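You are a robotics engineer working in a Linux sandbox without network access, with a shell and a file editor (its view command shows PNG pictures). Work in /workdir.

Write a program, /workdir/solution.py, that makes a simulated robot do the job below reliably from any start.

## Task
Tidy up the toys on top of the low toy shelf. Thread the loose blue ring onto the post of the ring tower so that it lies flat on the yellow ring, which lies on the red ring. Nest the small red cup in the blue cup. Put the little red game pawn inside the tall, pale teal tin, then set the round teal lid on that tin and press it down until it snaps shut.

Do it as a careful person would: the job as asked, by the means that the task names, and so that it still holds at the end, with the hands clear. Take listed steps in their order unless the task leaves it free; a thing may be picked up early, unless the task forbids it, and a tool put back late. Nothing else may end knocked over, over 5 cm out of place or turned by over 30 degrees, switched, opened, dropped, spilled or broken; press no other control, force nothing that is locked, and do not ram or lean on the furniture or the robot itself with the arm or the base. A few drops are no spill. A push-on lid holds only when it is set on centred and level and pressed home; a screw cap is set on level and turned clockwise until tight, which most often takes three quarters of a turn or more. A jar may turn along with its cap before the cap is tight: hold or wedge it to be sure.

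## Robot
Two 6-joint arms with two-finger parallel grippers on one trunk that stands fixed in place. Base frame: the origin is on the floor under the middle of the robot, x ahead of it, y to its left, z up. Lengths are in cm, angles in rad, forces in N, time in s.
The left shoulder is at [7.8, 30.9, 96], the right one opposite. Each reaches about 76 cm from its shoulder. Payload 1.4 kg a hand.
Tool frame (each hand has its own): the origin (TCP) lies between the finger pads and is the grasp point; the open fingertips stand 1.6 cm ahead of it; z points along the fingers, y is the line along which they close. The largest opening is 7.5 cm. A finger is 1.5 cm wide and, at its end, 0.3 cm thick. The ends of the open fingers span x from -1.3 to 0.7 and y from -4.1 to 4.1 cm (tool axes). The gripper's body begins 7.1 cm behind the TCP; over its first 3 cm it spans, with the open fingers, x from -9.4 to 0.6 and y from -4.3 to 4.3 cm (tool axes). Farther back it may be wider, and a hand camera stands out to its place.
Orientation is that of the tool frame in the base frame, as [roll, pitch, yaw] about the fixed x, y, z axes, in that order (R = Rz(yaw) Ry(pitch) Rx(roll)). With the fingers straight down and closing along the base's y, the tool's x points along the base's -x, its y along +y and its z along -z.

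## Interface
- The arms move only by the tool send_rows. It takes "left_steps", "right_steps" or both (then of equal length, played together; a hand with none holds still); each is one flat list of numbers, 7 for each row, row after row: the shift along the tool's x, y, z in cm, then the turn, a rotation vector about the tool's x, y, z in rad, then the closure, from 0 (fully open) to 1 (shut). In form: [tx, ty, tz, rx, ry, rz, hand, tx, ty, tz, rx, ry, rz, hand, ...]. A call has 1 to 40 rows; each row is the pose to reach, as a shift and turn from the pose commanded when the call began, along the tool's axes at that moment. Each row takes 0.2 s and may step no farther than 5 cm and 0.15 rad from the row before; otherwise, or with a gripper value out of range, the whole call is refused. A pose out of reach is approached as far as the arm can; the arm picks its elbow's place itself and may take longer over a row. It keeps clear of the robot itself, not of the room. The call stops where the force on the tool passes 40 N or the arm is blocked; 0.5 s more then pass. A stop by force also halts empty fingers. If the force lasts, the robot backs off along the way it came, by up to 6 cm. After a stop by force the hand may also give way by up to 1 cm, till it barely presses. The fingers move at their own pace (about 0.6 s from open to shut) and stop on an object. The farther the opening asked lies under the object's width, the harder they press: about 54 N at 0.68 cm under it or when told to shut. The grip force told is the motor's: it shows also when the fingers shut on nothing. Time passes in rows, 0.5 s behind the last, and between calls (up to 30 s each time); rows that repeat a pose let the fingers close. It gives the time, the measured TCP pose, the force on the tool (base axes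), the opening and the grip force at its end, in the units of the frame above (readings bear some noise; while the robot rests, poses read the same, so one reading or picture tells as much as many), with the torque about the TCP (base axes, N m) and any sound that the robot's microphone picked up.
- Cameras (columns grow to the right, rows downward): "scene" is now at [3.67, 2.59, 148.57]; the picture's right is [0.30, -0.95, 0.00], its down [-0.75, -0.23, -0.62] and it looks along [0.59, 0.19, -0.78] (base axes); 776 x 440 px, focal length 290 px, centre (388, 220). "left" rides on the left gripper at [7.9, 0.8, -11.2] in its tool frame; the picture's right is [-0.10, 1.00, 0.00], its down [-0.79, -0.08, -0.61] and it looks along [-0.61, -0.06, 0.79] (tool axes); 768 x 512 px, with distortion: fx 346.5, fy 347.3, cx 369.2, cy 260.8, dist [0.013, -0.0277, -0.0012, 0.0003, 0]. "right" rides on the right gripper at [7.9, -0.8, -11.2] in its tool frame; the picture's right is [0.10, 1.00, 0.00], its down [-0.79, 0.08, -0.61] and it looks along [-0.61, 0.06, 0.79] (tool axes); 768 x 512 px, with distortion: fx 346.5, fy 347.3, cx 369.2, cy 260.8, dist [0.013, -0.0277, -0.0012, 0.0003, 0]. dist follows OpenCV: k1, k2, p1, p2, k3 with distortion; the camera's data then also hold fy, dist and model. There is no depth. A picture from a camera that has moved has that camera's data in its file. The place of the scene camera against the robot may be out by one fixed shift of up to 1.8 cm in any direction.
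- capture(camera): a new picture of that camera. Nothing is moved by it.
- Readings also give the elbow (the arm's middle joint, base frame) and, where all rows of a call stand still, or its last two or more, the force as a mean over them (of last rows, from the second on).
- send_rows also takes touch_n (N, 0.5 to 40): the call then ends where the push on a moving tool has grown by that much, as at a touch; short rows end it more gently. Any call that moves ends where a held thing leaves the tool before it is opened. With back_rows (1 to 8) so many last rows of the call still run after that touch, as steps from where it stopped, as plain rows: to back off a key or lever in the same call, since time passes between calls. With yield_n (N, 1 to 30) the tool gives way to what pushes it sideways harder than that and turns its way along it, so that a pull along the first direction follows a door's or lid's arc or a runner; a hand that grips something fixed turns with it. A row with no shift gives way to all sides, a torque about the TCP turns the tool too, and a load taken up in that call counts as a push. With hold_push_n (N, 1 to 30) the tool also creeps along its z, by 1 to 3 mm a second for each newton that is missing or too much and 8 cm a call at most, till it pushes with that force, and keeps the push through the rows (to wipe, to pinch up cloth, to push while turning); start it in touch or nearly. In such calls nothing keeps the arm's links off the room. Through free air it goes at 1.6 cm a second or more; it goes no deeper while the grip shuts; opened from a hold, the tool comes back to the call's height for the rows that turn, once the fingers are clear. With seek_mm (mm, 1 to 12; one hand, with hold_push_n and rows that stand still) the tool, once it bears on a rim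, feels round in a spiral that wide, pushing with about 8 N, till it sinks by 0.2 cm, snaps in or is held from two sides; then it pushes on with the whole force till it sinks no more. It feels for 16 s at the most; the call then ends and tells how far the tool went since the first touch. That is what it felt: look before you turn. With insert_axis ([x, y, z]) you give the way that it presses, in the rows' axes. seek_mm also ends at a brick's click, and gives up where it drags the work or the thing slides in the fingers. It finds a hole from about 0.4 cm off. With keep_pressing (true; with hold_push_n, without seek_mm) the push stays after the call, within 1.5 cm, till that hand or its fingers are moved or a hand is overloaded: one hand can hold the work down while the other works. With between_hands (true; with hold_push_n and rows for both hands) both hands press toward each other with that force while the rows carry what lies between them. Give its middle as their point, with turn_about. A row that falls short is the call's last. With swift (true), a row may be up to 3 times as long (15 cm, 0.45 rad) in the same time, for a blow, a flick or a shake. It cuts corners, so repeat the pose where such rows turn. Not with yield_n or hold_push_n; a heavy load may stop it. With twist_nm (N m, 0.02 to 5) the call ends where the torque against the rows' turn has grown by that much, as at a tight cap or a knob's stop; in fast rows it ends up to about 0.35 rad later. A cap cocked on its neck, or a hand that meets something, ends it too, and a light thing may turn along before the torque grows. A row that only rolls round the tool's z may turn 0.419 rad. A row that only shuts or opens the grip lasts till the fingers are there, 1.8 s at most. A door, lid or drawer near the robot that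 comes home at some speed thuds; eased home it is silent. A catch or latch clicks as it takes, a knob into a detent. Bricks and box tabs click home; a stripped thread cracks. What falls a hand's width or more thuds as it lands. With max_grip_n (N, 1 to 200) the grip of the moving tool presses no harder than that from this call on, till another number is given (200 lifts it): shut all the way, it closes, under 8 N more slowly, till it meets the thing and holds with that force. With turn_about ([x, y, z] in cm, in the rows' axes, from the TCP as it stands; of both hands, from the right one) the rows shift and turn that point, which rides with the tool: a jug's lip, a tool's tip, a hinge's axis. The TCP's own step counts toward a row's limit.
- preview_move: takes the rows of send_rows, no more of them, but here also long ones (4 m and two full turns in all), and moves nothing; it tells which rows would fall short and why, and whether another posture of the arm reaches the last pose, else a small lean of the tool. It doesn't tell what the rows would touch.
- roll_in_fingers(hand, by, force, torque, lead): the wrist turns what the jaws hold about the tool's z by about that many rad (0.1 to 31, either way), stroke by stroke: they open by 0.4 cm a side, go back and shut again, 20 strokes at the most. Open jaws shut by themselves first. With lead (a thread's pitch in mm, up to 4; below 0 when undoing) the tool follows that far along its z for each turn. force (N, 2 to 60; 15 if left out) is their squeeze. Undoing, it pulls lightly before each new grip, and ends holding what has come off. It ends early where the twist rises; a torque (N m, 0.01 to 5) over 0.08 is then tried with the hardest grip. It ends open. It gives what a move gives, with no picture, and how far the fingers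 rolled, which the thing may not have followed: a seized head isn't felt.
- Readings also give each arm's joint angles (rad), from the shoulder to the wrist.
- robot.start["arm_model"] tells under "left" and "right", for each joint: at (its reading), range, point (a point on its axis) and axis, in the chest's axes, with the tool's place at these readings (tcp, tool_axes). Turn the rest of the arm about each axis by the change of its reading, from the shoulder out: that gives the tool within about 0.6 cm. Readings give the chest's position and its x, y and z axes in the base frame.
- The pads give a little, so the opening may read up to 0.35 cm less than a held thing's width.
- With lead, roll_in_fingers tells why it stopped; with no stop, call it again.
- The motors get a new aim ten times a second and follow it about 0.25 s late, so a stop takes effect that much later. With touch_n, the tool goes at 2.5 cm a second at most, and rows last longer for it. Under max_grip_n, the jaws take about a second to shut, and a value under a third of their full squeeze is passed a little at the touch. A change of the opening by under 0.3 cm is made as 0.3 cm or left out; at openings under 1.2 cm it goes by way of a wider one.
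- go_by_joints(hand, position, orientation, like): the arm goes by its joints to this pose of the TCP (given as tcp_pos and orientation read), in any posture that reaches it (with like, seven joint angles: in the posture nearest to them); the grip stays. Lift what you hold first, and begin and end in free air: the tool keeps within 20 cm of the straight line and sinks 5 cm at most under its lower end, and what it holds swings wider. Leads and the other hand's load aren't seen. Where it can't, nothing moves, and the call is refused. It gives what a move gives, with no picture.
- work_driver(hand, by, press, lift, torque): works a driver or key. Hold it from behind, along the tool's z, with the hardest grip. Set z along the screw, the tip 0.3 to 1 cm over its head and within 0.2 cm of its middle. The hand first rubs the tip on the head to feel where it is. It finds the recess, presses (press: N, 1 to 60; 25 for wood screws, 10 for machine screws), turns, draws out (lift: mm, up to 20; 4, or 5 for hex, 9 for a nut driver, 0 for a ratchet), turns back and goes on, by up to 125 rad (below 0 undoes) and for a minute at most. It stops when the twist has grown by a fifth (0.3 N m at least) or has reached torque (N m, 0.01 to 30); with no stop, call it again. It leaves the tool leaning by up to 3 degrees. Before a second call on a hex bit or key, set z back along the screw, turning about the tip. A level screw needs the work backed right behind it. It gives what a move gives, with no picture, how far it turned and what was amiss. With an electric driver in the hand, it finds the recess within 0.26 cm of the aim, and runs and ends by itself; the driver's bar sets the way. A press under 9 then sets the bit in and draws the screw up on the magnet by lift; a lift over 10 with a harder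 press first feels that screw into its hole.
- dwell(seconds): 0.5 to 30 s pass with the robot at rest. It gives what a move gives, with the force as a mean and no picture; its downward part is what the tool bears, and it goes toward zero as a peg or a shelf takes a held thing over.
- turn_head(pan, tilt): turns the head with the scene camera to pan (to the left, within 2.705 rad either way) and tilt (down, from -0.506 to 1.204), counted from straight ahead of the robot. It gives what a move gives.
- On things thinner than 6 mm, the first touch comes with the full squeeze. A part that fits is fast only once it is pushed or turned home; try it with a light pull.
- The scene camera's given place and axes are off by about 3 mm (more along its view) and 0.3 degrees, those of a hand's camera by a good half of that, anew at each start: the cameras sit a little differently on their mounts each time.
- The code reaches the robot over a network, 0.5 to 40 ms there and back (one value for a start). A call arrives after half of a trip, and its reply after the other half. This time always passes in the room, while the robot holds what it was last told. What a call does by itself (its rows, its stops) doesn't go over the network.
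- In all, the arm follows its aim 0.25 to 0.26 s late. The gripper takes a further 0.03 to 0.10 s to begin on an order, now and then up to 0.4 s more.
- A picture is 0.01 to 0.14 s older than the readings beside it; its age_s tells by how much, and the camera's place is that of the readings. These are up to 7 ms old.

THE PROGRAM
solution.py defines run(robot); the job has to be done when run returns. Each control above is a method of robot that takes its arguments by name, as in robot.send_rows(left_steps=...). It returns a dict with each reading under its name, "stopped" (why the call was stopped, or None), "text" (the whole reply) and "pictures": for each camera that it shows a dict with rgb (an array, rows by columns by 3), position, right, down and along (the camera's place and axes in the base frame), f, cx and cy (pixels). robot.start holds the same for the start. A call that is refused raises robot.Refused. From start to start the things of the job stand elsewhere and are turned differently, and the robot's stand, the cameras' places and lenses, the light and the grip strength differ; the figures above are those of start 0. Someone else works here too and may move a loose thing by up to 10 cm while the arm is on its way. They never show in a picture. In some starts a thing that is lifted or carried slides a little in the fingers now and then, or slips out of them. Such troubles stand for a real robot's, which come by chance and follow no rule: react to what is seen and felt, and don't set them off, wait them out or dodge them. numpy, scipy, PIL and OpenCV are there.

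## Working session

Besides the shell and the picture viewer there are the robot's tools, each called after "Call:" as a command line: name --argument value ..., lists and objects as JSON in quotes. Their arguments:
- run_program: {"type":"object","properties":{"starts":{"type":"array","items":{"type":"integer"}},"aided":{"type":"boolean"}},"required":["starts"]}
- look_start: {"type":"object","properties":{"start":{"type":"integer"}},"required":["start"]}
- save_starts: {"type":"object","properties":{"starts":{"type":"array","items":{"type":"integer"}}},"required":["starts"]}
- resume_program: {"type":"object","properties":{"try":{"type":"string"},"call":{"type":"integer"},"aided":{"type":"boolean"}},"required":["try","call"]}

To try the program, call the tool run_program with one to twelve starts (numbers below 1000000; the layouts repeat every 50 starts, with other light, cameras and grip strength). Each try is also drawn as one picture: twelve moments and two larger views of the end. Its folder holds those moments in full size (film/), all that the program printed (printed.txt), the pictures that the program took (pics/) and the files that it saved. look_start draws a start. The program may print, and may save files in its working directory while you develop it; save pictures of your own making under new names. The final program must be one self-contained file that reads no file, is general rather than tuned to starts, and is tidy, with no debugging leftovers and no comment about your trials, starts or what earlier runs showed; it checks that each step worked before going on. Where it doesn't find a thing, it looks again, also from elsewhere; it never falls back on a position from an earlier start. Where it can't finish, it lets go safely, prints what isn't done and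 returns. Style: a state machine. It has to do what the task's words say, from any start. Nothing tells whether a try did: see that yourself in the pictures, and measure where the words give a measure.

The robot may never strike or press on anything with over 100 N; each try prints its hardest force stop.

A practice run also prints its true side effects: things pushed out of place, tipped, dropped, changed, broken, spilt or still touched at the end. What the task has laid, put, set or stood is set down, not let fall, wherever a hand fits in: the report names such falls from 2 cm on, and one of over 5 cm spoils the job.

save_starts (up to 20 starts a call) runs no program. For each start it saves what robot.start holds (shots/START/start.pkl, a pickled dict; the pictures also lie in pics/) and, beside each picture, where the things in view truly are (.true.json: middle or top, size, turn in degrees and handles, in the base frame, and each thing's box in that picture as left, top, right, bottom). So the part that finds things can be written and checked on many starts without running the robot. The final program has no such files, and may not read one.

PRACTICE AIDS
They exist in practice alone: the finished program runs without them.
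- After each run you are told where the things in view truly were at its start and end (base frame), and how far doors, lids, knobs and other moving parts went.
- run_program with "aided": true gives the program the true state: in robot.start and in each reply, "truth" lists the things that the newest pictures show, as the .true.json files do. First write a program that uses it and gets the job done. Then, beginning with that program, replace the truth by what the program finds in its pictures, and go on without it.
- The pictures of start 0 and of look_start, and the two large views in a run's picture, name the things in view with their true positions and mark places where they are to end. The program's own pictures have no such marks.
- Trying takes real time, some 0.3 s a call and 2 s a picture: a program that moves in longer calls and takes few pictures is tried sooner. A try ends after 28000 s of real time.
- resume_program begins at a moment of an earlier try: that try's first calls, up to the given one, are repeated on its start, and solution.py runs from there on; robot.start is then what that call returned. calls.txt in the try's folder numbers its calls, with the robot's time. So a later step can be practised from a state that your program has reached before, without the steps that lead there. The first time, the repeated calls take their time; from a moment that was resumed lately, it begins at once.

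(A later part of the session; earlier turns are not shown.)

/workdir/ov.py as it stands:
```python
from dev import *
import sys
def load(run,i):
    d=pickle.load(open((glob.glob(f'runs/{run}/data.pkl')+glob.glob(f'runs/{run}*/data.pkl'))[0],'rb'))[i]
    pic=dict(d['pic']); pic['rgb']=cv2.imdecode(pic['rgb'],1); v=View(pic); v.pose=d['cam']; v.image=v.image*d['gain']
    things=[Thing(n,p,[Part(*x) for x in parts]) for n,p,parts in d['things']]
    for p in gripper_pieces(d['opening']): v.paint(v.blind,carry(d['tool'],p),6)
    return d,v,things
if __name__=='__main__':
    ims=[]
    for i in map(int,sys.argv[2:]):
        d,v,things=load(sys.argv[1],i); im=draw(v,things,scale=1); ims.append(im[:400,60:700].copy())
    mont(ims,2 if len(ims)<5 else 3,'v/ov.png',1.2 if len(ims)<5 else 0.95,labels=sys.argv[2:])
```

Call:
run_program --starts '[150,152,153,155,156,157,159,160,162,163,164,166]' --aided true

```text
start 150: the program ran to its end; ended at 683 s after 357 calls; force stops 0; side effects: tower ring on the floor; tower ring was dropped, not set down; picture: runs/042_start150/film.png
truly, at the start (base frame, cm): tower ring middle [52.3, 12.2, 70.9], turned -80.0 degrees; tower ring middle [62.8, 17.0, 74.3], turned 180.0 degrees; stacking cup middle [69.2, -1.3, 72.0], turned 103.0 degrees; stacking cup top [54.8, -8.8, 70.5], turned -52.0 degrees; game pawn middle [55.1, -30.3, 72.1], turned -174.0 degrees; tea caddy middle [68.8, -12.5, 76.4], turned 83.0 degrees; leafy plant middle [55.3, 49.8, 85.2], turned 180.0 degrees; stacking cup middle [54.8, -8.8, 72.1], turned -52.0 degrees
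truly, at the end (base frame, cm): tower ring middle [62.8, 17.0, 74.3], turned 180.0 degrees; stacking cup middle [54.8, -8.9, 72.9], turned 93.0 degrees; stacking cup top [54.8, -8.9, 70.5], turned -53.0 degrees; game pawn middle [72.7, -11.6, 72.5], turned -158.0 degrees; tea caddy middle [69.8, -12.3, 76.4], turned 84.0 degrees
CARRY: the left arm was stopped: stopped in row 10 (left hand): the held thing left the tool; the commanded pose is now the measured one
REACH: the ring does not show where it should be
REACH: the ring does not show where it should be
REACH: the ring does not show where it should be
NOT done: thread the blue ring onto the post
Done: nest the red cup in the blue cup
Done: put the pawn in the tin
Done: press the lid onto the tin

start 152: the program ran to its end; ended at 228 s after 140 calls; force stops 0; side effects: none; picture: runs/042_start152/film.png
truly, at the start (base frame, cm): tower ring middle [42.4, 4.7, 70.9], turned -94.0 degrees; tower ring middle [57.7, 22.0, 74.3], turned 180.0 degrees; stacking cup middle [61.8, 4.5, 72.0], turned -172.0 degrees; stacking cup top [46.2, -5.9, 70.5], turned 160.0 degrees; game pawn middle [41.0, -18.0, 72.1], turned -143.0 degrees; tea caddy middle [59.0, -5.8, 76.4], turned 172.0 degrees; stacking cup middle [46.2, -5.9, 72.1], turned 160.0 degrees; tea caddy lid middle [60.7, -22.0, 71.7], turned 180.0 degrees
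truly, at the end (base frame, cm): tower ring middle [57.7, 22.0, 76.1], turned -68.0 degrees; tower ring middle [57.7, 22.0, 74.3], turned 180.0 degrees; stacking cup middle [46.1, -5.9, 72.9], turned -164.0 degrees; stacking cup top [46.1, -5.9, 70.5], turned 162.0 degrees; game pawn middle [60.8, -5.2, 72.5], turned -140.0 degrees; tea caddy middle [59.1, -5.7, 76.4], turned 172.0 degrees; leafy plant middle [50.3, 54.8, 85.2], turned 180.0 degrees
Done: thread the blue ring onto the post
Done: nest the red cup in the blue cup
Done: put the pawn in the tin
Done: press the lid onto the tin

start 153: the program ran to its end; ended at 227 s after 148 calls; force stops 0; side effects: none; picture: runs/042_start153/film.png
truly, at the start (base frame, cm): tower ring middle [45.7, 18.8, 70.9], turned -92.0 degrees; tower ring middle [55.8, 22.0, 74.3], turned 180.0 degrees; stacking cup middle [63.8, 6.1, 72.0], turned 57.0 degrees; stacking cup top [49.5, -9.9, 70.5], turned -129.0 degrees; game pawn middle [40.8, -9.5, 72.1], turned 77.0 degrees; tea caddy middle [61.3, -5.1, 76.4], turned -87.0 degrees; leafy plant middle [50.3, 54.8, 85.2], turned 180.0 degrees; stacking cup middle [49.5, -9.9, 72.1], turned -129.0 degrees; tea caddy lid middle [58.8, -22.0, 71.7], turned 180.0 degrees
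truly, at the end (base frame, cm): tower ring middle [55.9, 22.0, 76.1], turned -88.0 degrees; tower ring middle [55.8, 22.0, 74.3], turned 180.0 degrees; stacking cup middle [49.5, -10.0, 73.3], turned 49.0 degrees; stacking cup top [49.5, -9.9, 70.5], turned -129.0 degrees; game pawn middle [64.5, -3.9, 72.5], turned 76.0 degrees; tea caddy middle [61.5, -5.1, 76.4], turned -87.0 degrees; leafy plant middle [50.3, 54.8, 85.2], turned 180.0 degrees
Done: thread the blue ring onto the post
Done: nest the red cup in the blue cup
Done: put the pawn in the tin
Done: press the lid onto the tin

start 155: the program ran to its end; ended at 220 s after 141 calls; force stops 0; side effects: none; picture: runs/042_start155/film.png
truly, at the start (base frame, cm): tower ring middle [57.5, 9.1, 70.9], turned 16.0 degrees; tower ring middle [61.7, 22.0, 74.3], turned 180.0 degrees; stacking cup middle [67.5, 4.4, 72.0], turned 69.0 degrees; stacking cup top [45.4, 5.5, 70.5], turned -92.0 degrees; game pawn middle [47.1, -16.5, 72.1], turned 76.0 degrees; tea caddy middle [62.7, -7.8, 76.4], turned -140.0 degrees; stacking cup middle [45.4, 5.5, 72.1], turned -92.0 degrees; leafy plant middle [55.3, 54.8, 85.2], turned 180.0 degrees
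truly, at the end (base frame, cm): tower ring middle [61.6, 22.0, 76.1], turned 30.0 degrees; tower ring middle [61.7, 22.0, 74.3], turned 180.0 degrees; stacking cup middle [45.4, 5.5, 72.9], turned 76.0 degrees; stacking cup top [45.4, 5.5, 70.5], turned -93.0 degrees; game pawn middle [65.8, -6.5, 72.5], turned 78.0 degrees; tea caddy middle [62.9, -7.6, 76.4], turned -142.0 degrees
Done: thread the blue ring onto the post
Done: nest the red cup in the blue cup
Done: put the pawn in the tin
Done: press the lid onto the tin

start 156: the program ran to its end; ended at 228 s after 146 calls; force stops 0; side effects: none; picture: runs/042_start156/film.png
truly, at the start (base frame, cm): tower ring middle [44.3, 11.3, 70.9], turned 116.0 degrees; tower ring middle [56.5, 22.0, 74.3], turned 180.0 degrees; stacking cup middle [63.2, 7.8, 72.0], turned 154.0 degrees; stacking cup top [43.1, -4.3, 70.5], turned -88.0 degrees; game pawn middle [53.1, -13.1, 72.1], turned -134.0 degrees; tea caddy middle [62.7, -3.6, 76.4], turned -158.0 degrees; stacking cup middle [43.1, -4.3, 72.1], turned -88.0 degrees; leafy plant middle [50.3, 54.8, 85.2], turned 180.0 degrees; tea caddy lid middle [59.5, -22.0, 71.7], turned 180.0 degrees
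truly, at the end (base frame, cm): tower ring middle [56.4, 22.1, 76.1], turned 132.0 degrees; tower ring middle [56.5, 22.0, 74.3], turned 180.0 degrees; stacking cup middle [43.1, -4.3, 72.9], turned 147.0 degrees; stacking cup top [43.1, -4.3, 70.5], turned -89.0 degrees; game pawn middle [65.6, -1.8, 72.5], turned -138.0 degrees; tea caddy middle [62.8, -3.5, 76.4], turned -158.0 degrees; leafy plant middle [50.3, 54.8, 85.2], turned 180.0 degrees
Done: thread the blue ring onto the post
Done: nest the red cup in the blue cup
Done: put the pawn in the tin
Done: press the lid onto the tin

start 157: the program ran to its end; ended at 224 s after 141 calls; force stops 0; side effects: none; picture: runs/042_start157/film.png
truly, at the start (base frame, cm): tower ring middle [46.0, 2.9, 70.9], turned -35.0 degrees; tower ring middle [54.4, 17.0, 74.3], turned 180.0 degrees; stacking cup middle [62.9, 0.2, 72.0], turned 82.0 degrees; stacking cup top [43.2, -7.4, 70.5], turned -46.0 degrees; game pawn middle [44.8, -28.3, 72.1], turned -164.0 degrees; tea caddy middle [60.8, -11.7, 76.4], turned -105.0 degrees; stacking cup middle [43.2, -7.4, 72.1], turned -46.0 degrees; leafy plant middle [50.3, 49.8, 85.2], turned 180.0 degrees; tea caddy lid middle [57.4, -27.0, 71.7], turned 180.0 degrees
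truly, at the end (base frame, cm): tower ring middle [54.3, 17.0, 76.1], turned -16.0 degrees; tower ring middle [54.4, 17.0, 74.3], turned 180.0 degrees; stacking cup middle [43.3, -7.6, 73.3], turned 65.0 degrees; stacking cup top [43.3, -7.6, 70.5], turned -46.0 degrees; game pawn middle [63.6, -10.9, 72.5], turned -151.0 degrees; tea caddy middle [60.9, -11.5, 76.4], turned -108.0 degrees; leafy plant middle [50.3, 49.8, 85.2], turned 180.0 degrees
Done: thread the blue ring onto the post
Done: nest the red cup in the blue cup
Done: put the pawn in the tin
Done: press the lid onto the tin

start 159: the program ran to its end; ended at 261 s after 165 calls; force stops 0; side effects: none; picture: runs/042_start159/film.png
truly, at the start (base frame, cm): tower ring middle [41.7, 14.2, 70.9], turned 56.0 degrees; tower ring middle [57.9, 27.0, 74.3], turned -180.0 degrees; stacking cup middle [63.9, 10.9, 72.0], turned -15.0 degrees; stacking cup top [48.9, 1.9, 70.5], turned -101.0 degrees; game pawn middle [39.7, -14.3, 72.1], turned 84.0 degrees; tea caddy middle [63.9, -3.0, 76.4], turned -180.0 degrees; stacking cup middle [48.9, 1.9, 72.1], turned -101.0 degrees; tower ring middle [57.9, 27.0, 72.5], turned -180.0 degrees; ring tower middle [57.9, 27.0, 76.0], turned -180.0 degrees
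truly, at the end (base frame, cm): tower ring middle [57.7, 27.1, 76.1], turned 76.0 degrees; tower ring middle [57.9, 27.0, 74.3], turned -180.0 degrees; stacking cup middle [48.9, 2.1, 72.9], turned -43.0 degrees; stacking cup top [48.9, 2.1, 70.5], turned -99.0 degrees; game pawn middle [66.9, -1.9, 72.5], turned 85.0 degrees; tea caddy middle [64.7, -2.7, 76.4], turned -180.0 degrees; leafy plant middle [50.3, 59.8, 85.2], turned 180.0 degrees
GRASP: the left arm was stopped: stopped in row 5 (left hand): the held thing left the tool; the commanded pose is now the measured one
Done: thread the blue ring onto the post
Done: nest the red cup in the blue cup
Done: put the pawn in the tin
Done: press the lid onto the tin

start 160: the program ran to its end; ended at 232 s after 144 calls; force stops 0; side effects: none; picture: runs/042_start160/film.png
truly, at the start (base frame, cm): tower ring middle [47.1, 3.4, 70.9], turned 168.0 degrees; tower ring middle [62.8, 22.0, 74.3], turned -180.0 degrees; stacking cup middle [69.9, 1.8, 72.0], turned 65.0 degrees; stacking cup top [59.8, 5.7, 70.5], turned 91.0 degrees; game pawn middle [49.8, -4.5, 72.1], turned -30.0 degrees; tea caddy middle [68.8, -8.0, 76.4], turned -180.0 degrees
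truly, at the end (base frame, cm): tower ring middle [62.8, 22.1, 76.1], turned -168.0 degrees; tower ring middle [62.8, 22.0, 74.3], turned 180.0 degrees; stacking cup middle [60.0, 5.6, 72.9], turned 79.0 degrees; stacking cup top [60.0, 5.6, 70.5], turned 90.0 degrees; game pawn middle [71.2, -6.5, 72.5], turned 1.0 degrees; tea caddy middle [69.3, -7.9, 76.4], turned -180.0 degrees
Done: thread the blue ring onto the post
Done: nest the red cup in the blue cup
Done: put the pawn in the tin
Done: press the lid onto the tin

start 162: the program ran to its end; ended at 232 s after 145 calls; force stops 0; side effects: none; picture: runs/042_start162/film.png
truly, at the start (base frame, cm): tower ring middle [43.4, 16.6, 70.9], turned 16.0 degrees; tower ring middle [56.2, 27.0, 74.3], turned -180.0 degrees; stacking cup middle [65.3, 13.9, 72.0], turned 162.0 degrees; stacking cup top [44.9, 5.3, 70.5], turned 130.0 degrees; game pawn middle [44.4, -11.3, 72.1], turned -132.0 degrees; tea caddy middle [63.4, 1.5, 76.4], turned 99.0 degrees; leafy plant middle [50.3, 59.8, 85.2], turned 180.0 degrees; stacking cup middle [44.9, 5.3, 72.1], turned 130.0 degrees
truly, at the end (base frame, cm): tower ring middle [56.1, 27.0, 76.1], turned 32.0 degrees; tower ring middle [56.2, 27.0, 74.3], turned -180.0 degrees; stacking cup middle [44.9, 5.3, 72.9], turned 141.0 degrees; tea caddy middle [63.9, 1.7, 76.4], turned 101.0 degrees; leafy plant middle [50.3, 59.8, 85.2], turned 180.0 degrees
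Done: thread the blue ring onto the post
Done: nest the red cup in the blue cup
Done: put the pawn in the tin
Done: press the lid onto the tin

start 163: the program ran to its end; ended at 230 s after 149 calls; force stops 0; side effects: none; picture: runs/042_start163/film.png
truly, at the start (base frame, cm): tower ring middle [45.0, 2.1, 70.9], turned 15.0 degrees; tower ring middle [48.0, 14.0, 74.3], turned 180.0 degrees; stacking cup middle [57.3, 0.2, 72.0], turned -112.0 degrees; stacking cup top [39.5, -8.3, 70.5], turned 8.0 degrees; game pawn middle [38.7, -32.6, 72.1], turned 31.0 degrees; tea caddy middle [55.4, -13.2, 76.4], turned 38.0 degrees; leafy plant middle [45.3, 49.8, 85.2], turned 180.0 degrees; stacking cup middle [39.5, -8.3, 72.1], turned 8.0 degrees; tea caddy lid middle [51.0, -30.0, 71.7], turned 180.0 degrees; tower ring middle [48.0, 14.0, 72.5], turned 180.0 degrees
truly, at the end (base frame, cm): tower ring middle [47.9, 14.1, 76.1], turned 18.0 degrees; tower ring middle [48.0, 14.0, 74.3], turned 180.0 degrees; stacking cup middle [39.5, -8.3, 72.9], turned -137.0 degrees; stacking cup top [39.5, -8.3, 70.5], turned 9.0 degrees; game pawn middle [57.2, -12.9, 72.5], turned 42.0 degrees; tea caddy middle [55.4, -13.2, 76.4], turned 38.0 degrees; leafy plant middle [45.3, 49.8, 85.2], turned 180.0 degrees
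Done: thread the blue ring onto the post
Done: nest the red cup in the blue cup
Done: put the pawn in the tin
Done: press the lid onto the tin

start 164: the program ran to its end; ended at 233 s after 146 calls; force stops 0; side effects: none; picture: runs/042_start164/film.png
truly, at the start (base frame, cm): tower ring middle [47.9, -4.1, 70.9], turned -62.0 degrees; tower ring middle [63.1, 17.0, 74.3], turned 180.0 degrees; stacking cup middle [70.4, -0.9, 72.0], turned 4.0 degrees; stacking cup top [53.1, -17.4, 70.5], turned -58.0 degrees; game pawn middle [54.8, -27.4, 72.1], turned -48.0 degrees; tea caddy middle [68.6, -14.3, 76.4], turned -12.0 degrees; stacking cup middle [53.1, -17.4, 72.1], turned -58.0 degrees; leafy plant middle [55.3, 49.8, 85.2], turned 180.0 degrees
truly, at the end (base frame, cm): tower ring middle [63.0, 17.0, 76.1], turned -36.0 degrees; tower ring middle [63.1, 17.0, 74.3], turned 180.0 degrees; stacking cup middle [53.2, -17.6, 73.2], turned -17.0 degrees; stacking cup top [53.2, -17.5, 70.5], turned -58.0 degrees; game pawn middle [72.1, -13.5, 72.5], turned -42.0 degrees; tea caddy middle [69.1, -14.3, 76.4], turned -12.0 degrees
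Done: thread the blue ring onto the post
Done: nest the red cup in the blue cup
Done: put the pawn in the tin
Done: press the lid onto the tin

start 166: the program ran to its end; ended at 238 s after 150 calls; force stops 0; side effects: none; picture: runs/042_start166/film.png
truly, at the start (base frame, cm): tower ring middle [36.4, 3.7, 70.9], turned -106.0 degrees; tower ring middle [48.0, 14.8, 74.3], turned 180.0 degrees; stacking cup middle [59.2, 1.7, 72.0], turned -164.0 degrees; stacking cup top [43.3, -5.7, 70.5], turned -160.0 degrees; game pawn middle [45.2, -20.1, 72.1], turned 122.0 degrees; tea caddy middle [55.3, -11.3, 76.4], turned -64.0 degrees; stacking cup middle [43.3, -5.7, 72.1], turned -160.0 degrees; tower ring middle [48.0, 14.8, 72.5], turned 180.0 degrees; ring tower middle [48.0, 14.8, 76.0], turned 180.0 degrees; tea caddy lid middle [51.0, -29.2, 71.7], turned 180.0 degrees
truly, at the end (base frame, cm): tower ring middle [47.9, 14.9, 76.1], turned -85.0 degrees; tower ring middle [48.0, 14.8, 74.3], turned 180.0 degrees; stacking cup middle [43.3, -5.7, 72.9], turned 166.0 degrees; stacking cup top [43.3, -5.7, 70.5], turned -160.0 degrees; game pawn middle [57.4, -10.6, 72.5], turned 126.0 degrees; tea caddy middle [55.4, -11.3, 76.4], turned -64.0 degrees; leafy plant middle [45.3, 49.8, 85.2], turned 180.0 degrees
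Done: thread the blue ring onto the post
Done: nest the red cup in the blue cup
Done: put the pawn in the tin
Done: press the lid onto the tin
```

```bash
cd /workdir && python summ.py 042_start150 042_start159; sed -n '14,110p' runs/042_start150/log.txt | cut -c1-230
```

```text
042_start150 done 3 looks 97 [ring l42] !55.2  stopped in row 10 (left hand): the held thing left the tool; the com !55.9 go_by_joints   'thud'} <55.9 CARRY -> the left arm was stopped: stopped in row 10 (left hand): the held thing left the > ~83.5SEARC [ring l50] <92.7 REACH -> the ring does not show where it should be> ~167.1SEARC [ring l38] <189.0 REACH -> the ring does not show where it should be> ~218.7SEARC [ring l50] ~227.1REACH [ring r50] ~246.8REACH [ring l42] ~267.5REACH [ring r38] ~286.6REACH [ring l46] ~309.6REACH [ring r50] <332.2 REACH -> the ring does not show where it should be> ~388.8SEARC [ring l50] ~395.5REACH [ring r46] ~415.9REACH [ring l50] ~431.8REACH [ring l50] ~438.7REACH [ring r38] ~459.3REACH [red l58] ~505.3LOWER [pawn r26] [lid r54] !625.2  stopped in row 6 (right hand): the arm was blocked; the commanded po !628.2  stopped in row 6 (right hand): the arm was blocked; the commanded po ~633.0LIFT_ !641.4  stopped in row 6 (right hand): the arm was blocked; the commanded po !644.4  stopped in row 6 (right hand): the arm was blocked; the commanded po ~649.2LIFT_ !659.1  stopped in row 6 (right hand): the arm was blocked; the commanded po !662.1  stopped in row 6 (right hand): the arm was blocked; the commanded po 
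      END ring unseen | red cup at [54.8 -8.9 70.9  0. ] | pawn 3.0 z0.4 t0 | lid unseen 
042_start159 done 4 looks 49 [ring l34] !52.3  stopped in row 5 (left hand): the held thing left the tool; the comm <53.0 GRASP -> the left arm was stopped: stopped in row 5 (left hand): the held thing left the t> [ring l34] [red l46] [pawn r34] [lid r54] !245.7  stopped in row 6 (right hand): the arm was blocked; the commanded po 
      END ring at [57.7 27.1 75.2  0. ] | red cup at [48.9  2.1 70.9  0. ] | pawn 2.3 z0.4 t0 | lid unseen 
  31.6 PLAN -> State.REACH
  31.6   plan ring left tilt 42 head -21 merit 7.2
  32.7     fingers (7.5,) 7.5 0.0
  36.6     swing left [ 24.16  23.33 104.36] miss [ 0.04 -0.05  0.  ] w 7.5
  36.6   look 2 left d [-0.05 -0.15  0.02] [ 0.  -0.   0.2] pawn:18/19 ring:40/43 tin:25/31 tower:63/73 red cup:16/21
  36.6        rel [-10.52  -4.85  -0.  ] lean [ 0. -0.] T0  grip [-22.26  -1.74  40.98] true [-10.5  -4.8   0.    0. ]
  41.1     swing left [50.37 12.97 78.4 ] miss [-0.16  0.01 -0.05] w 7.5
  41.1   look 3 left d [ 0.13 -0.16 -0.2 ] [0.1 0.5 0.1] pawn:35/39 ring:114/119 tin:22/26 tower:100/111 blue cup:59/65 lid:31/42 red cup:34/39
  41.1        rel [-10.5   -4.88  -0.01] lean [ 0. -0.] T0  grip [3.01 0.26 8.27] true [-10.5  -4.8   0.    0. ]
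  43.4     slide miss [-0.15 -0.09 -0.18] [0.2 0.6 0.1] F [-4.3, 0.8, 2.1] w 7.5
  43.4   look 4 left d [-0.01 -0.03  0.15] [-0.  0. -0.] pawn:35/39 ring:121/125 tin:12/13 tower:71/79 blue cup:62/70 lid:10/24 red cup:34/41
  43.4        rel [-10.43  -4.99  -0.01] lean [ 0. -0.] T0  grip [1.51 0.17 4.58] true [-10.5  -4.8   0.    0. ]
  45.3     slide miss [-0.06  0.07 -0.07] [0.2 0.5 0. ] F [-2.4, 1.0, 2.5] w 7.5
  45.3   look 5 left d [ 0.06 -0.06 -0.03] [-0. -0.  0.] pawn:15/20 ring:119/127 tin:3/4 tower:46/54 blue cup:55/67 lid:0/5 red cup:34/37
  45.3        rel [-10.34  -5.    -0.01] lean [ 0.1 -0.1] T0  grip [ 0.59 -0.05  1.82] true [-10.5  -4.8   0.    0. ]
  45.3 REACH -> State.GRASP
  47.1     fingers (0, 25) 6.22 26.1
  49.3     slide miss [-0.12  0.04 -0.17] [0.2 0.5 0. ] F [2.5, -0.9, -2.2] w 6.22
  49.3   look 6 left d [-0.06  0.05 -0.1 ] [ 0.1  0.1 -0. ] pawn:32/36 tin:24/29 tower:71/82 blue cup:62/70 lid:12/26 red cup:13/16
  49.3        rel [-11.47  -4.45   3.7 ] lean [0.3 0.3] T0  grip [ 0.82 -0.03  1.66] true [-11.5  -4.3   3.6   0. ]
  49.3 GRASP -> State.CARRY
  52.0     swing left [51.82 12.59 87.53] miss [-0.29  0.01 -0.26] w 6.22
  52.0   look 7 left d [ 0.06  0.02 -0.03] [-0.1 -0.   0.1] pawn:36/38 tin:71/93 tower:179/197 blue cup:58/67 lid:47/55 red cup:27/35
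  52.0        rel [-11.76  -4.32  15.69] lean [ 0.9 -0.1] T1  grip [ 0.83 -0.03  1.66] true [-11.8  -4.2  15.6   1. ]
  55.2    ! send_rows stopped in row 10 (left hand): the held thing left the tool; the commanded pose is now the measured one {}
  55.9    ! go_by_joints None {'heard': 'thud'}
  55.9     swing left [63.26 16.89 87.25] miss [-0.36 -0.03 -0.34] w 2.18
  55.9 CARRY -> the left arm was stopped: stopped in row 10 (left hand): the held thing left the tool; the commanded pose is now the measured one
  55.9   stance merit 3.8 head -13 height 5.2
  58.8     fingers (7.5,) 7.5 0.0
  59.9     slide miss [0. 0. 0.] [0. 0. 0.] F [-0.5, 0.0, -0.7] w 7.5
  59.9 RECOVER -> State.SURVEY
  64.8     swing left [ 24.87  25.57 104.42] miss [-0.15 -0.03 -0.  ] w 7.5
  68.1     swing left [ 22.09  40.36 104.33] miss [-0.04  0.05 -0.1 ] w 7.5
  69.2   head plant[59.6, 50.8] pawn[56.6, -30.6] tin[70.3, -12.8] tower[64.1, 16.7] blue cup[56.2, -9.2] lid[67.4, -27.4] red cup[70.5, -1.7]
  71.8   head plant[59.6, 50.8] pawn[56.6, -30.6] tin[70.3, -12.8] tower[64.1, 16.7] blue cup[56.2, -9.2] lid[67.4, -27.4] red cup[70.5, -1.7]
  74.6   head plant[59.6, 50.8] pawn[56.6, -30.6] tin[70.3, -12.8] tower[64.1, 16.7] blue cup[56.2, -9.2] lid[67.4, -27.4] red cup[70.5, -1.7]
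  74.6 SURVEY -> State.CHOOSE
  74.6 CHOOSE -> State.SEARCH
  79.5     swing left [ 25.03  25.77 104.46] miss [-0.03  0.01  0.05] w 7.5
  83.5     swing left [54.78 18.86 89.74] miss [ 0.02 -0.19 -0.26] w 7.5
  83.5   look 8 left d [-0.05 -0.18  0.1 ] [-0.  -0.1 -0. ] tin:117/152 tower:166/180 blue cup:43/56 lid:47/50 red cup:32/42
  83.5 SEARCH -> State.CHOOSE
  83.5 CHOOSE -> State.PLAN
  83.5 PLAN -> State.REACH
  83.5   plan ring left tilt 50 head -52 merit 1.8
  84.8     fingers (7.5,) 7.5 0.1
  88.5     swing left [52.97 -6.81 87.23] miss [ 0.04  0.07 -0.26] w 7.5
  88.5   look 9 left d [ 0.1  -0.   -0.33] [0.3 0.  0.1] pawn:36/39 tin:111/150 blue cup:33/34 lid:53/60 red cup:33/35 ring:21/22
  88.5        rel [ -6.02 -29.01  -0.  ] lean [-0. -0.] T0  grip [ 8.1   0.51 16.58] true [-31.   -6.1 -70.  180. ]
  90.6     swing left [ 55.64 -10.31  77.38] miss [-0.09  0.02 -0.36] w 7.5
  90.6   look 10 left d [ 0.22 -0.02  0.03] [ 0.2  0.3 -0.1] pawn:35/41 tin:55/69 blue cup:73/91 lid:41/61 red cup:63/66
  90.6        rel [ -6.02 -29.01  -0.  ] lean [-0. -0.] T0  grip [3.72 0.56 7.04] true [-31.   -6.1 -70.  180. ]
  92.7     slide miss [-0.22 -0.04 -0.39] [ 0.6  0.3 -0.1] F [-6.1, 3.8, 2.5] w 7.5
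  92.7   look 11 left d [-0.04 -0.09 -0.04] [-0.2 -0.1 -0. ] pawn:19/22 tin:36/50 blue cup:71/88 lid:4/8 red cup:50/52
  92.7 REACH -> the ring does not show where it should be
  96.5     slide miss [0.03 0.   0.13] [0.1 0.3 0. ] F [4.2, -4.4, -2.3] w 7.5
  96.5 RECOVER -> State.SURVEY
 102.2     swing left [ 21.93  18.39 104.3 ] miss [-0.05  0.07  0.01] w 7.5
 106.5     swing left [ 22.17  39.73 104.18] miss [ 0.01 -0.07 -0.1 ] w 7.5
 107.8   head plant[59.6, 50.8] pawn[56.7, -30.7] tin[70.0, -12.8] tower[64.1, 16.7] blue cup[56.2, -9.2] lid[67.3, -27.6] red cup[70.3, -1.8]
 110.5   head plant[59.6, 50.8] pawn[56.7, -30.7] tin[70.0, -12.8] tower[64.1, 16.7] blue cup[56.2, -9.2] lid[67.3, -27.6] red cup[70.3, -1.8]
 113.3   head plant[59.6, 50.8] pawn[56.7, -30.7] tin[70.0, -12.8] tower[64.1, 16.7] blue cup[56.2, -9.2] lid[67.3, -27.6] red cup[70.3, -1.8]
 113.3 SURVEY -> State.CHOOSE
 113.3 CHOOSE -> State.SEARCH
 119.8     swing left [53.88 11.5  93.85] miss [-0.02 -0.09 -0.18] w 7.5
 121.1     swing left [55.68 12.36 89.96] miss [ 0.08  0.02 -0.1 ] w 7.5
 121.1   look 12 left d [-0.15  0.02  0.33] [-0.1  0.  -0.3] tin:16/18 tower:166/179 red cup:56/65
 125.3     swing left [46.01  0.76 89.8 ] miss [-0.07  0.09 -0.14] w 7.5
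 125.3   look 13 left d [ 0.02  0.08 -0.07] [ 0.1 -0.   0.3] pawn:38/40 tin:59/79 tower:126/139 blue cup:53/58 lid:58/64 red cup:29/36
 128.6     swing left [52.1  -0.4  89.88] miss [-0.05 -0.04 -0.15] w 7.5
 128.6   look 14 left d [-0.03 -0.09 -0.1 ] [ 0.1 -0.1 -0. ] tin:92/116 tower:158/175 blue cup:53/57 lid:76/83 red cup:35/44
 133.0     swing left [50.2  16.53 89.91] miss [-0.08  0.09 -0.05] w 7.5
 133.0   look 15 left d [ 0.01 -0.03  0.09] [-0.1  0.  -0. ] tin:25/32 tower:116/128 blue cup:19/23 red cup:41/50
 136.5     swing left [53.8  12.25 89.97] miss [ 0.   -0.06 -0.02] w 7.5
 136.5   look 16 left d [-0.01  0.06  0.06] [ 0.1 -0.   0. ] tin:15/18 tower:154/169 red cup:55/63
 140.3     swing left [45.24 26.87 89.99] miss [ 0.03 -0.02 -0.01] w 7.5
 140.3   look 17 left d [-0.01 -0.02  0.07] [-0.2 -0.  -0. ] tower:193/206
 142.8     swing left [45.05 26.8  93.98] miss [-0.18 -0.05 -0.06] w 7.5
 145.0     swing left [56.78 24.14 93.83] miss [-0.23 -0.02 -0.21] w 7.5
 146.3     swing left [57.97 25.69 89.98] miss [-0.07  0.02 -0.09] w 7.5
 146.3   look 18 left d [ 0.06 -0.04  0.08] [-0. -0.  0.] tower:24/25
 152.6     swing left [ 43.07 -11.74  89.92] miss [-0.01 -0.   -0.02] w 7.5
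 152.6   look 19 left d [ 0.1   0.08 -0.25] [0.3 0.4 0.1] pawn:35/37 tin:71/96 blue cup:63/68 lid:48/54 red cup:43/49
 161.2     swing left [ 22.1   39.63 104.51] miss [-0.09 -0.08 -0.04] w 7.5
 167.1     swing right [ 57.14 -28.02  89.82] miss [ 0.22 -0.24 -0.23] w 7.5
 167.1   look 20 right d [-0.27 -0.49 -1.42] [ 0.1  1.  -0.1] tin:131/153 tower:20/21 blue cup:53/56 lid:67/70 red cup:16/17
 167.1 SEARCH -> State.CHOOSE
 167.1 CHOOSE -> State.PLAN
 173.4     swing right [ 21.93 -42.28 104.11] miss [-0.01 -0.12 -0.19] w 7.5
 173.4 PLAN -> State.REACH
 173.4   plan ring left tilt 38 head -74 merit 3.2
 174.4     fingers (7.5,) 7.5 0.0
 178.5     swing left [ 23.35  20.76 104.52] miss [-0.08 -0.06 -0.03] w 7.5
 178.5   look 21 left d [-0.05 -0.05 -0.04] [-0.  -0.1 -0. ] tin:45/56 tower:24/28 blue cup:18/21 lid:3/6 red cup:15/21 ring:4/33
 178.5        rel [ -7.   -21.62   0.01] lean [0. 0.] T0  grip [-32.15  -9.91  43.09] true [-31.   -6.1 -70.  180. ]
 185.4     swing left [56.28 -2.1  78.34] miss [ 0.07  0.02 -0.17] w 7.5
```

View /workdir/runs/042_start150/film.png

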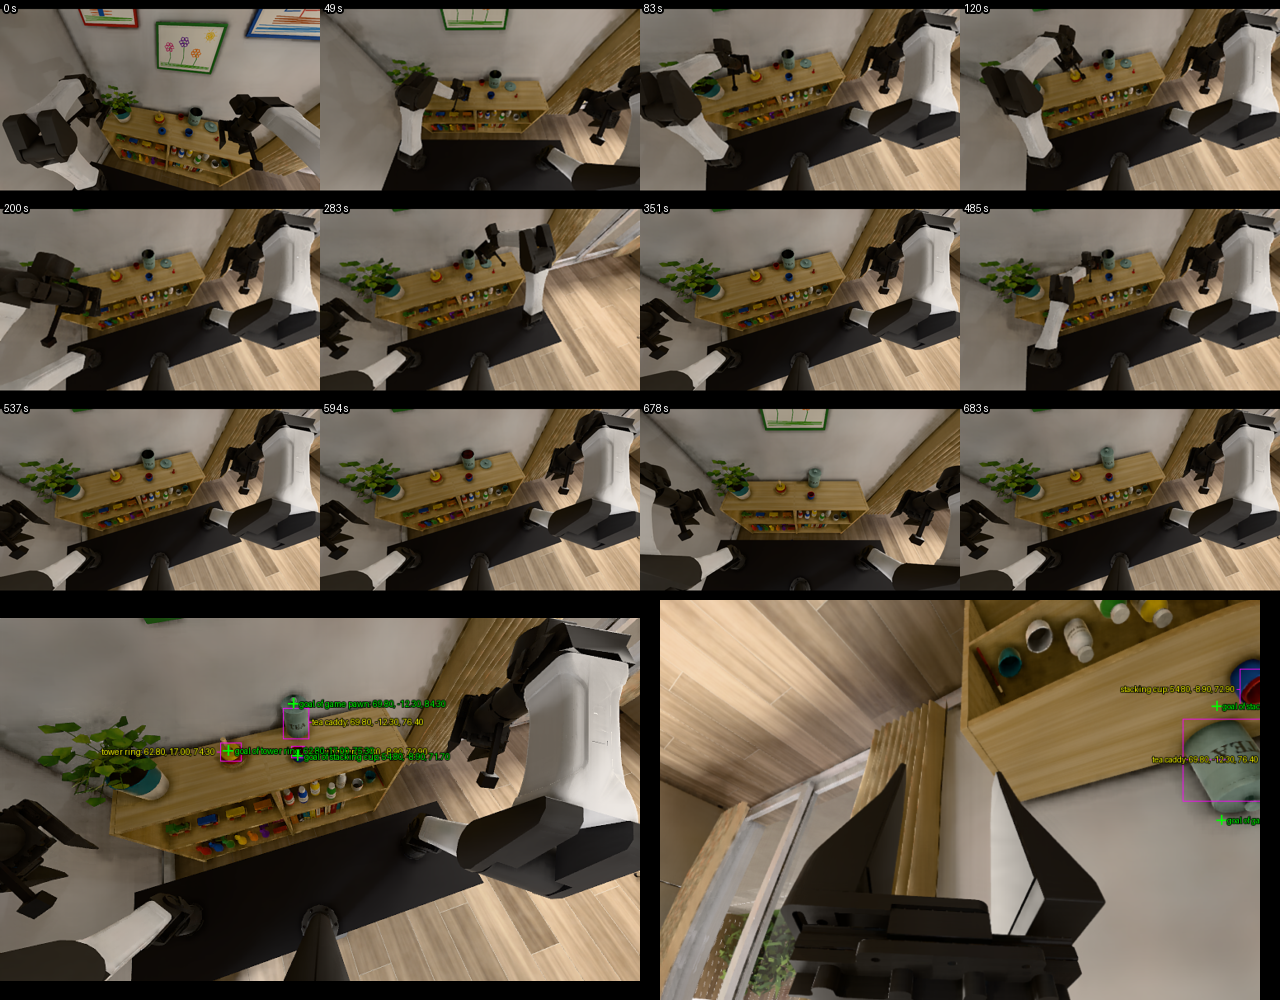

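```bash
cd /workdir && grep -l "held thing left" runs/*/log.txt | while read f; do d=$(dirname $f); if ! grep -q "def _drop\|_DROP\|drop" $d/solution.py; then echo $d $(grep -B3 -m1 "held thing left" $f | grep -o "rel \[[^]]*\]" | tail -1) $(grep -m1 -A4 "held thing left" $f | grep -o "[A-Z_]* -> the" | head -1) $(grep "plan " $f | awk '{print $3}' | tr '\n' ' ') ; fi; done; ls runs | wc -l; python ov.py 042_start150 8 9 20 21; sed -n '/plan lid/,$p' runs/042_start150/log.txt | grep -v "look\|rel\|swing" | cut -c1-170 | tail -60
```

```text
234
 595.8     fingers (4.859999999999999,) 4.9 0.0
 605.4     slide miss [-0.19 -0.16 -0.6 ] [-0.2  0.7 -0. ] F [-4.1, -0.7, 2.6] w 4.9
 607.0     slide miss [ 0.17 -0.15  0.04] [-0.2  0.2  0. ] F [-5.7, -1.0, 2.5] w 4.9
 607.0 REACH -> State.GRASP
 608.6     fingers (0, 45) 2.4 42.5
 610.8     slide miss [-0.21 -0.01 -0.21] [-0.1  0.6 -0. ] F [4.2, -0.7, -3.3] w 2.4
 610.8 GRASP -> State.CARRY
 618.1 CARRY -> State.SEAT
 618.1   stance merit 1.4 head 15 height 12.8
 619.3     slide miss [-0.14 -0.28 -0.24] [-0.2  0.6 -0.1] F [-3.4, -1.0, 1.2] w 2.4
 621.2     slide miss [ 0.29 -0.3   0.29] [ 0.2 -0.5 -0.2] F [-1.3, -1.1, 2.8] w 2.4
 621.2 SEAT -> State.PRESS
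 621.2     @ set along 0.34 across -0.30 z 12.8 tilt 1 target [ 68.8 -12.5  70.    0. ] 
 623.0     push (6,) [ 70.31 -13.63  85.46] F [-1.9, -0.8, 6.6] 
 625.2    ! send_rows stopped in row 6 (right hand): the arm was blocked; the commanded pose is now the measured one {}
 625.9     push (11,) [ 70.76 -13.44  85.57] F [3.4, 1.1, -0.2] 
 628.2    ! send_rows stopped in row 6 (right hand): the arm was blocked; the commanded pose is now the measured one {}
 628.9     push (15,) [ 71.04 -13.4   85.53] F [-3.1, -1.0, -0.7] 
 630.6     push (2,) [ 71.02 -13.55  85.55] F [-0.4, 0.0, 2.8] 
 630.6 PRESS -> State.LIFT_OFF
 633.0     slide miss [-0.38  0.24 -0.38] [-0.2  0.7  0.3] F [3.1, 0.1, -2.1] w 2.4
 633.0 LIFT_OFF -> State.SEAT
 634.1     slide miss [-0.26  0.07 -0.38] [-0.2  0.6 -0.1] F [-4.5, -1.0, -1.9] w 2.4
 635.6     slide miss [-0.36  0.08 -0.36] [0.  0.6 0.2] F [7.0, 2.0, -1.1] w 2.4
 637.4     slide miss [-0.12  0.29  0.28] [ 0.1 -0.2  0. ] F [-2.4, -0.5, 2.0] w 2.4
 637.4 SEAT -> State.PRESS
 637.4     @ set along 0.08 across 0.29 z 12.8 tilt 0 target [ 68.8 -12.5  70.    0. ] 
 639.2     push (6,) [ 69.79 -12.88  85.38] F [2.1, 0.5, 5.4] 
 641.4    ! send_rows stopped in row 6 (right hand): the arm was blocked; the commanded pose is now the measured one {}
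 642.2     push (11,) [ 70.19 -12.77  85.54] F [2.4, 0.3, -0.8] 
 644.4    ! send_rows stopped in row 6 (right hand): the arm was blocked; the commanded pose is now the measured one {}
 645.1     push (15,) [ 70.75 -12.78  85.49] F [2.6, 0.7, 0.2] 
 646.9     push (2,) [ 70.79 -12.8   85.49] F [-3.6, -1.2, 2.1] 
 646.9 PRESS -> State.LIFT_OFF
 649.2     slide miss [-0.39  0.14 -0.53] [-0.2  0.6  0.2] F [0.6, 0.0, -2.6] w 2.42
 649.2 LIFT_OFF -> State.SEAT
 650.4     slide miss [-0.29 -0.   -0.29] [-0.3  0.7  0. ] F [-4.6, -1.0, 0.1] w 2.42
 651.8     slide miss [-0.52  0.03 -0.87] [-0.3  1.2  0. ] F [3.8, 1.3, -1.9] w 2.42
 653.3     slide miss [-0.24  0.14 -0.38] [0.1 0.4 0.3] F [1.1, -0.1, -1.3] w 2.42
 655.1     slide miss [ 0.14 -0.02  0.51] [ 0.  -0.8 -0.1] F [-0.5, -0.9, 2.7] w 2.42
 655.1 SEAT -> State.PRESS
 655.1     @ set along 0.12 across 0.07 z 12.9 tilt 0 target [ 69.4 -12.4  70.    0. ] 
 656.9     push (6,) [ 70.26 -12.92  85.52] F [-0.2, -0.6, 6.3] 
 659.1    ! send_rows stopped in row 6 (right hand): the arm was blocked; the commanded pose is now the measured one {}
 659.8     push (11,) [ 70.63 -12.81  85.74] F [-0.4, 0.5, -0.1] 
 662.1    ! send_rows stopped in row 6 (right hand): the arm was blocked; the commanded pose is now the measured one {'heard': 'snap'}
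 662.8     push (15,) [ 70.67 -12.85  85.51] F [-1.5, 0.0, 0.6] snap
 664.5     push (2,) [ 70.63 -12.79  85.47] F [-2.7, -0.9, 2.5] snap
 664.5 PRESS -> State.RELEASE
 665.7     fingers (4.859999999999999,) 4.82 0.1
 667.4     slide miss [-0.19 -0.05 -0.21] [-0.   0.3 -0. ] F [0.3, 0.0, -1.8] w 4.82
 669.5     slide miss [-0.11 -0.2   0.01] [-0.   0.1 -0.1] F [5.6, 0.7, -0.8] w 4.82
 669.5 RELEASE -> State.CHECK
 669.5 CHECK -> State.SURVEY
 677.6   head plant[59.6, 50.8] tin[70.6, -12.8] tower[64.2, 16.5] blue cup[56.1, -9.5]
 679.7   head plant[59.6, 50.8] tin[70.6, -12.8] tower[64.2, 16.5] blue cup[56.1, -9.5]
 682.0   head plant[59.6, 50.8] tin[70.6, -12.8] tower[64.2, 16.5] blue cup[56.1, -9.5]
 682.0 SURVEY -> State.CHOOSE
 682.0 CHOOSE -> State.DONE
 682.0 END ring unseen | red cup at [54.8 -8.9 70.9  0. ] | pawn 3.0 z0.4 t0 | lid unseen
```

View /workdir/v/ov.png

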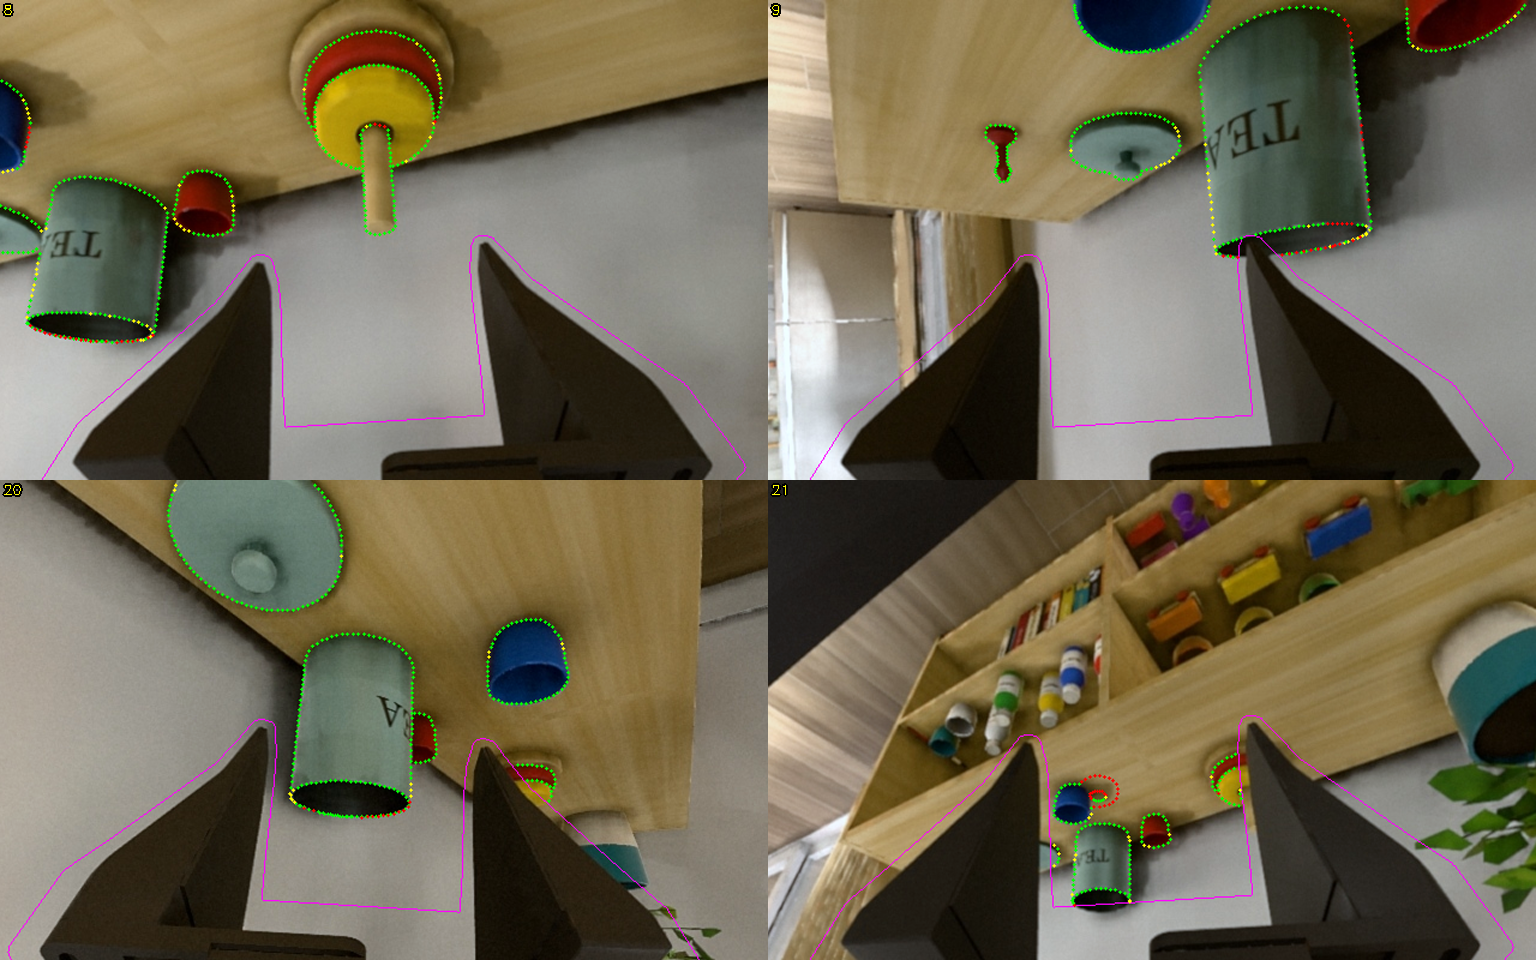

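```bash
cd /workdir && head -5 drop.py ringdrop.py fallin.py | cut -c1-150; for d in runs/*; do [ -f $d/log.txt ] || continue; if tail -3 $d/solution.py | grep -q "_log('END'"; then echo $d; fi; done > /tmp/plain.txt; wc -l /tmp/plain.txt; for d in $(cat /tmp/plain.txt); do if grep -q "held thing left\|do not hold" $d/log.txt; then echo $d $(grep -m1 -B40 "held thing left\|do not hold" $d/log.txt | grep "  plan " | tail -1| awk '{print $3,$4}') $(grep -m1 -B6 "held thing left\|do not hold" $d/log.txt | grep -o "rel \[[^]]*\]" | tail -1) $(grep -m1 -A4 "held thing left\|do not hold" $d/log.txt | grep -o "[A-Z_]* -> the" | head -1) $(grep -c "^Done" $d/printed.txt) n=$(grep -c "held thing left.*{" $d/log.txt); fi; done
```

```text
==> drop.py <==

# ---- development: lets things fall on the way
import random
_DROPS={'ring':1,'red cup':1,'lid':1}; _ARM={}
_carry=Tidier.carry

==> ringdrop.py <==

# ---- development: lets the ring fall by the tower's flank, and stops after the ring's job
import random
_RD={'n':1}
_lower=Tidier.lower

==> fallin.py <==

# ---- development: lets ring and cup fall into their places, and stops after the cup's job
_RD={RING:1,CUP:1}
_lower=Tidier.lower
def _lower2(s):
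84 /tmp/plain.txt
runs/023_start0 red cup rel [ 6.83 11.35 15.89] CARRY -> the 3 n=1
runs/023_start39 ring left rel [-14.71 -4.45 3.75] CARRY -> the 4 n=1
runs/029_start66 red cup rel [15.8 7.35 -0.01] GRASP -> the 4 n=1
runs/029_start74 red cup rel [14.47 12.54 15.82] CARRY -> the 4 n=1
runs/033_start75 ring left rel [ -8.44 -11.63 0.03] GRASP -> the 4 n=1
runs/034_start73 red cup rel [-0.31 -0.01 4.74] LOWER -> the 3 n=1
runs/042_start150 ring left rel [-11.76 -4.32 15.69] CARRY -> the 3 n=1
runs/042_start159 ring left rel [-16.06 -12.97 0.01] GRASP -> the 4 n=1
```

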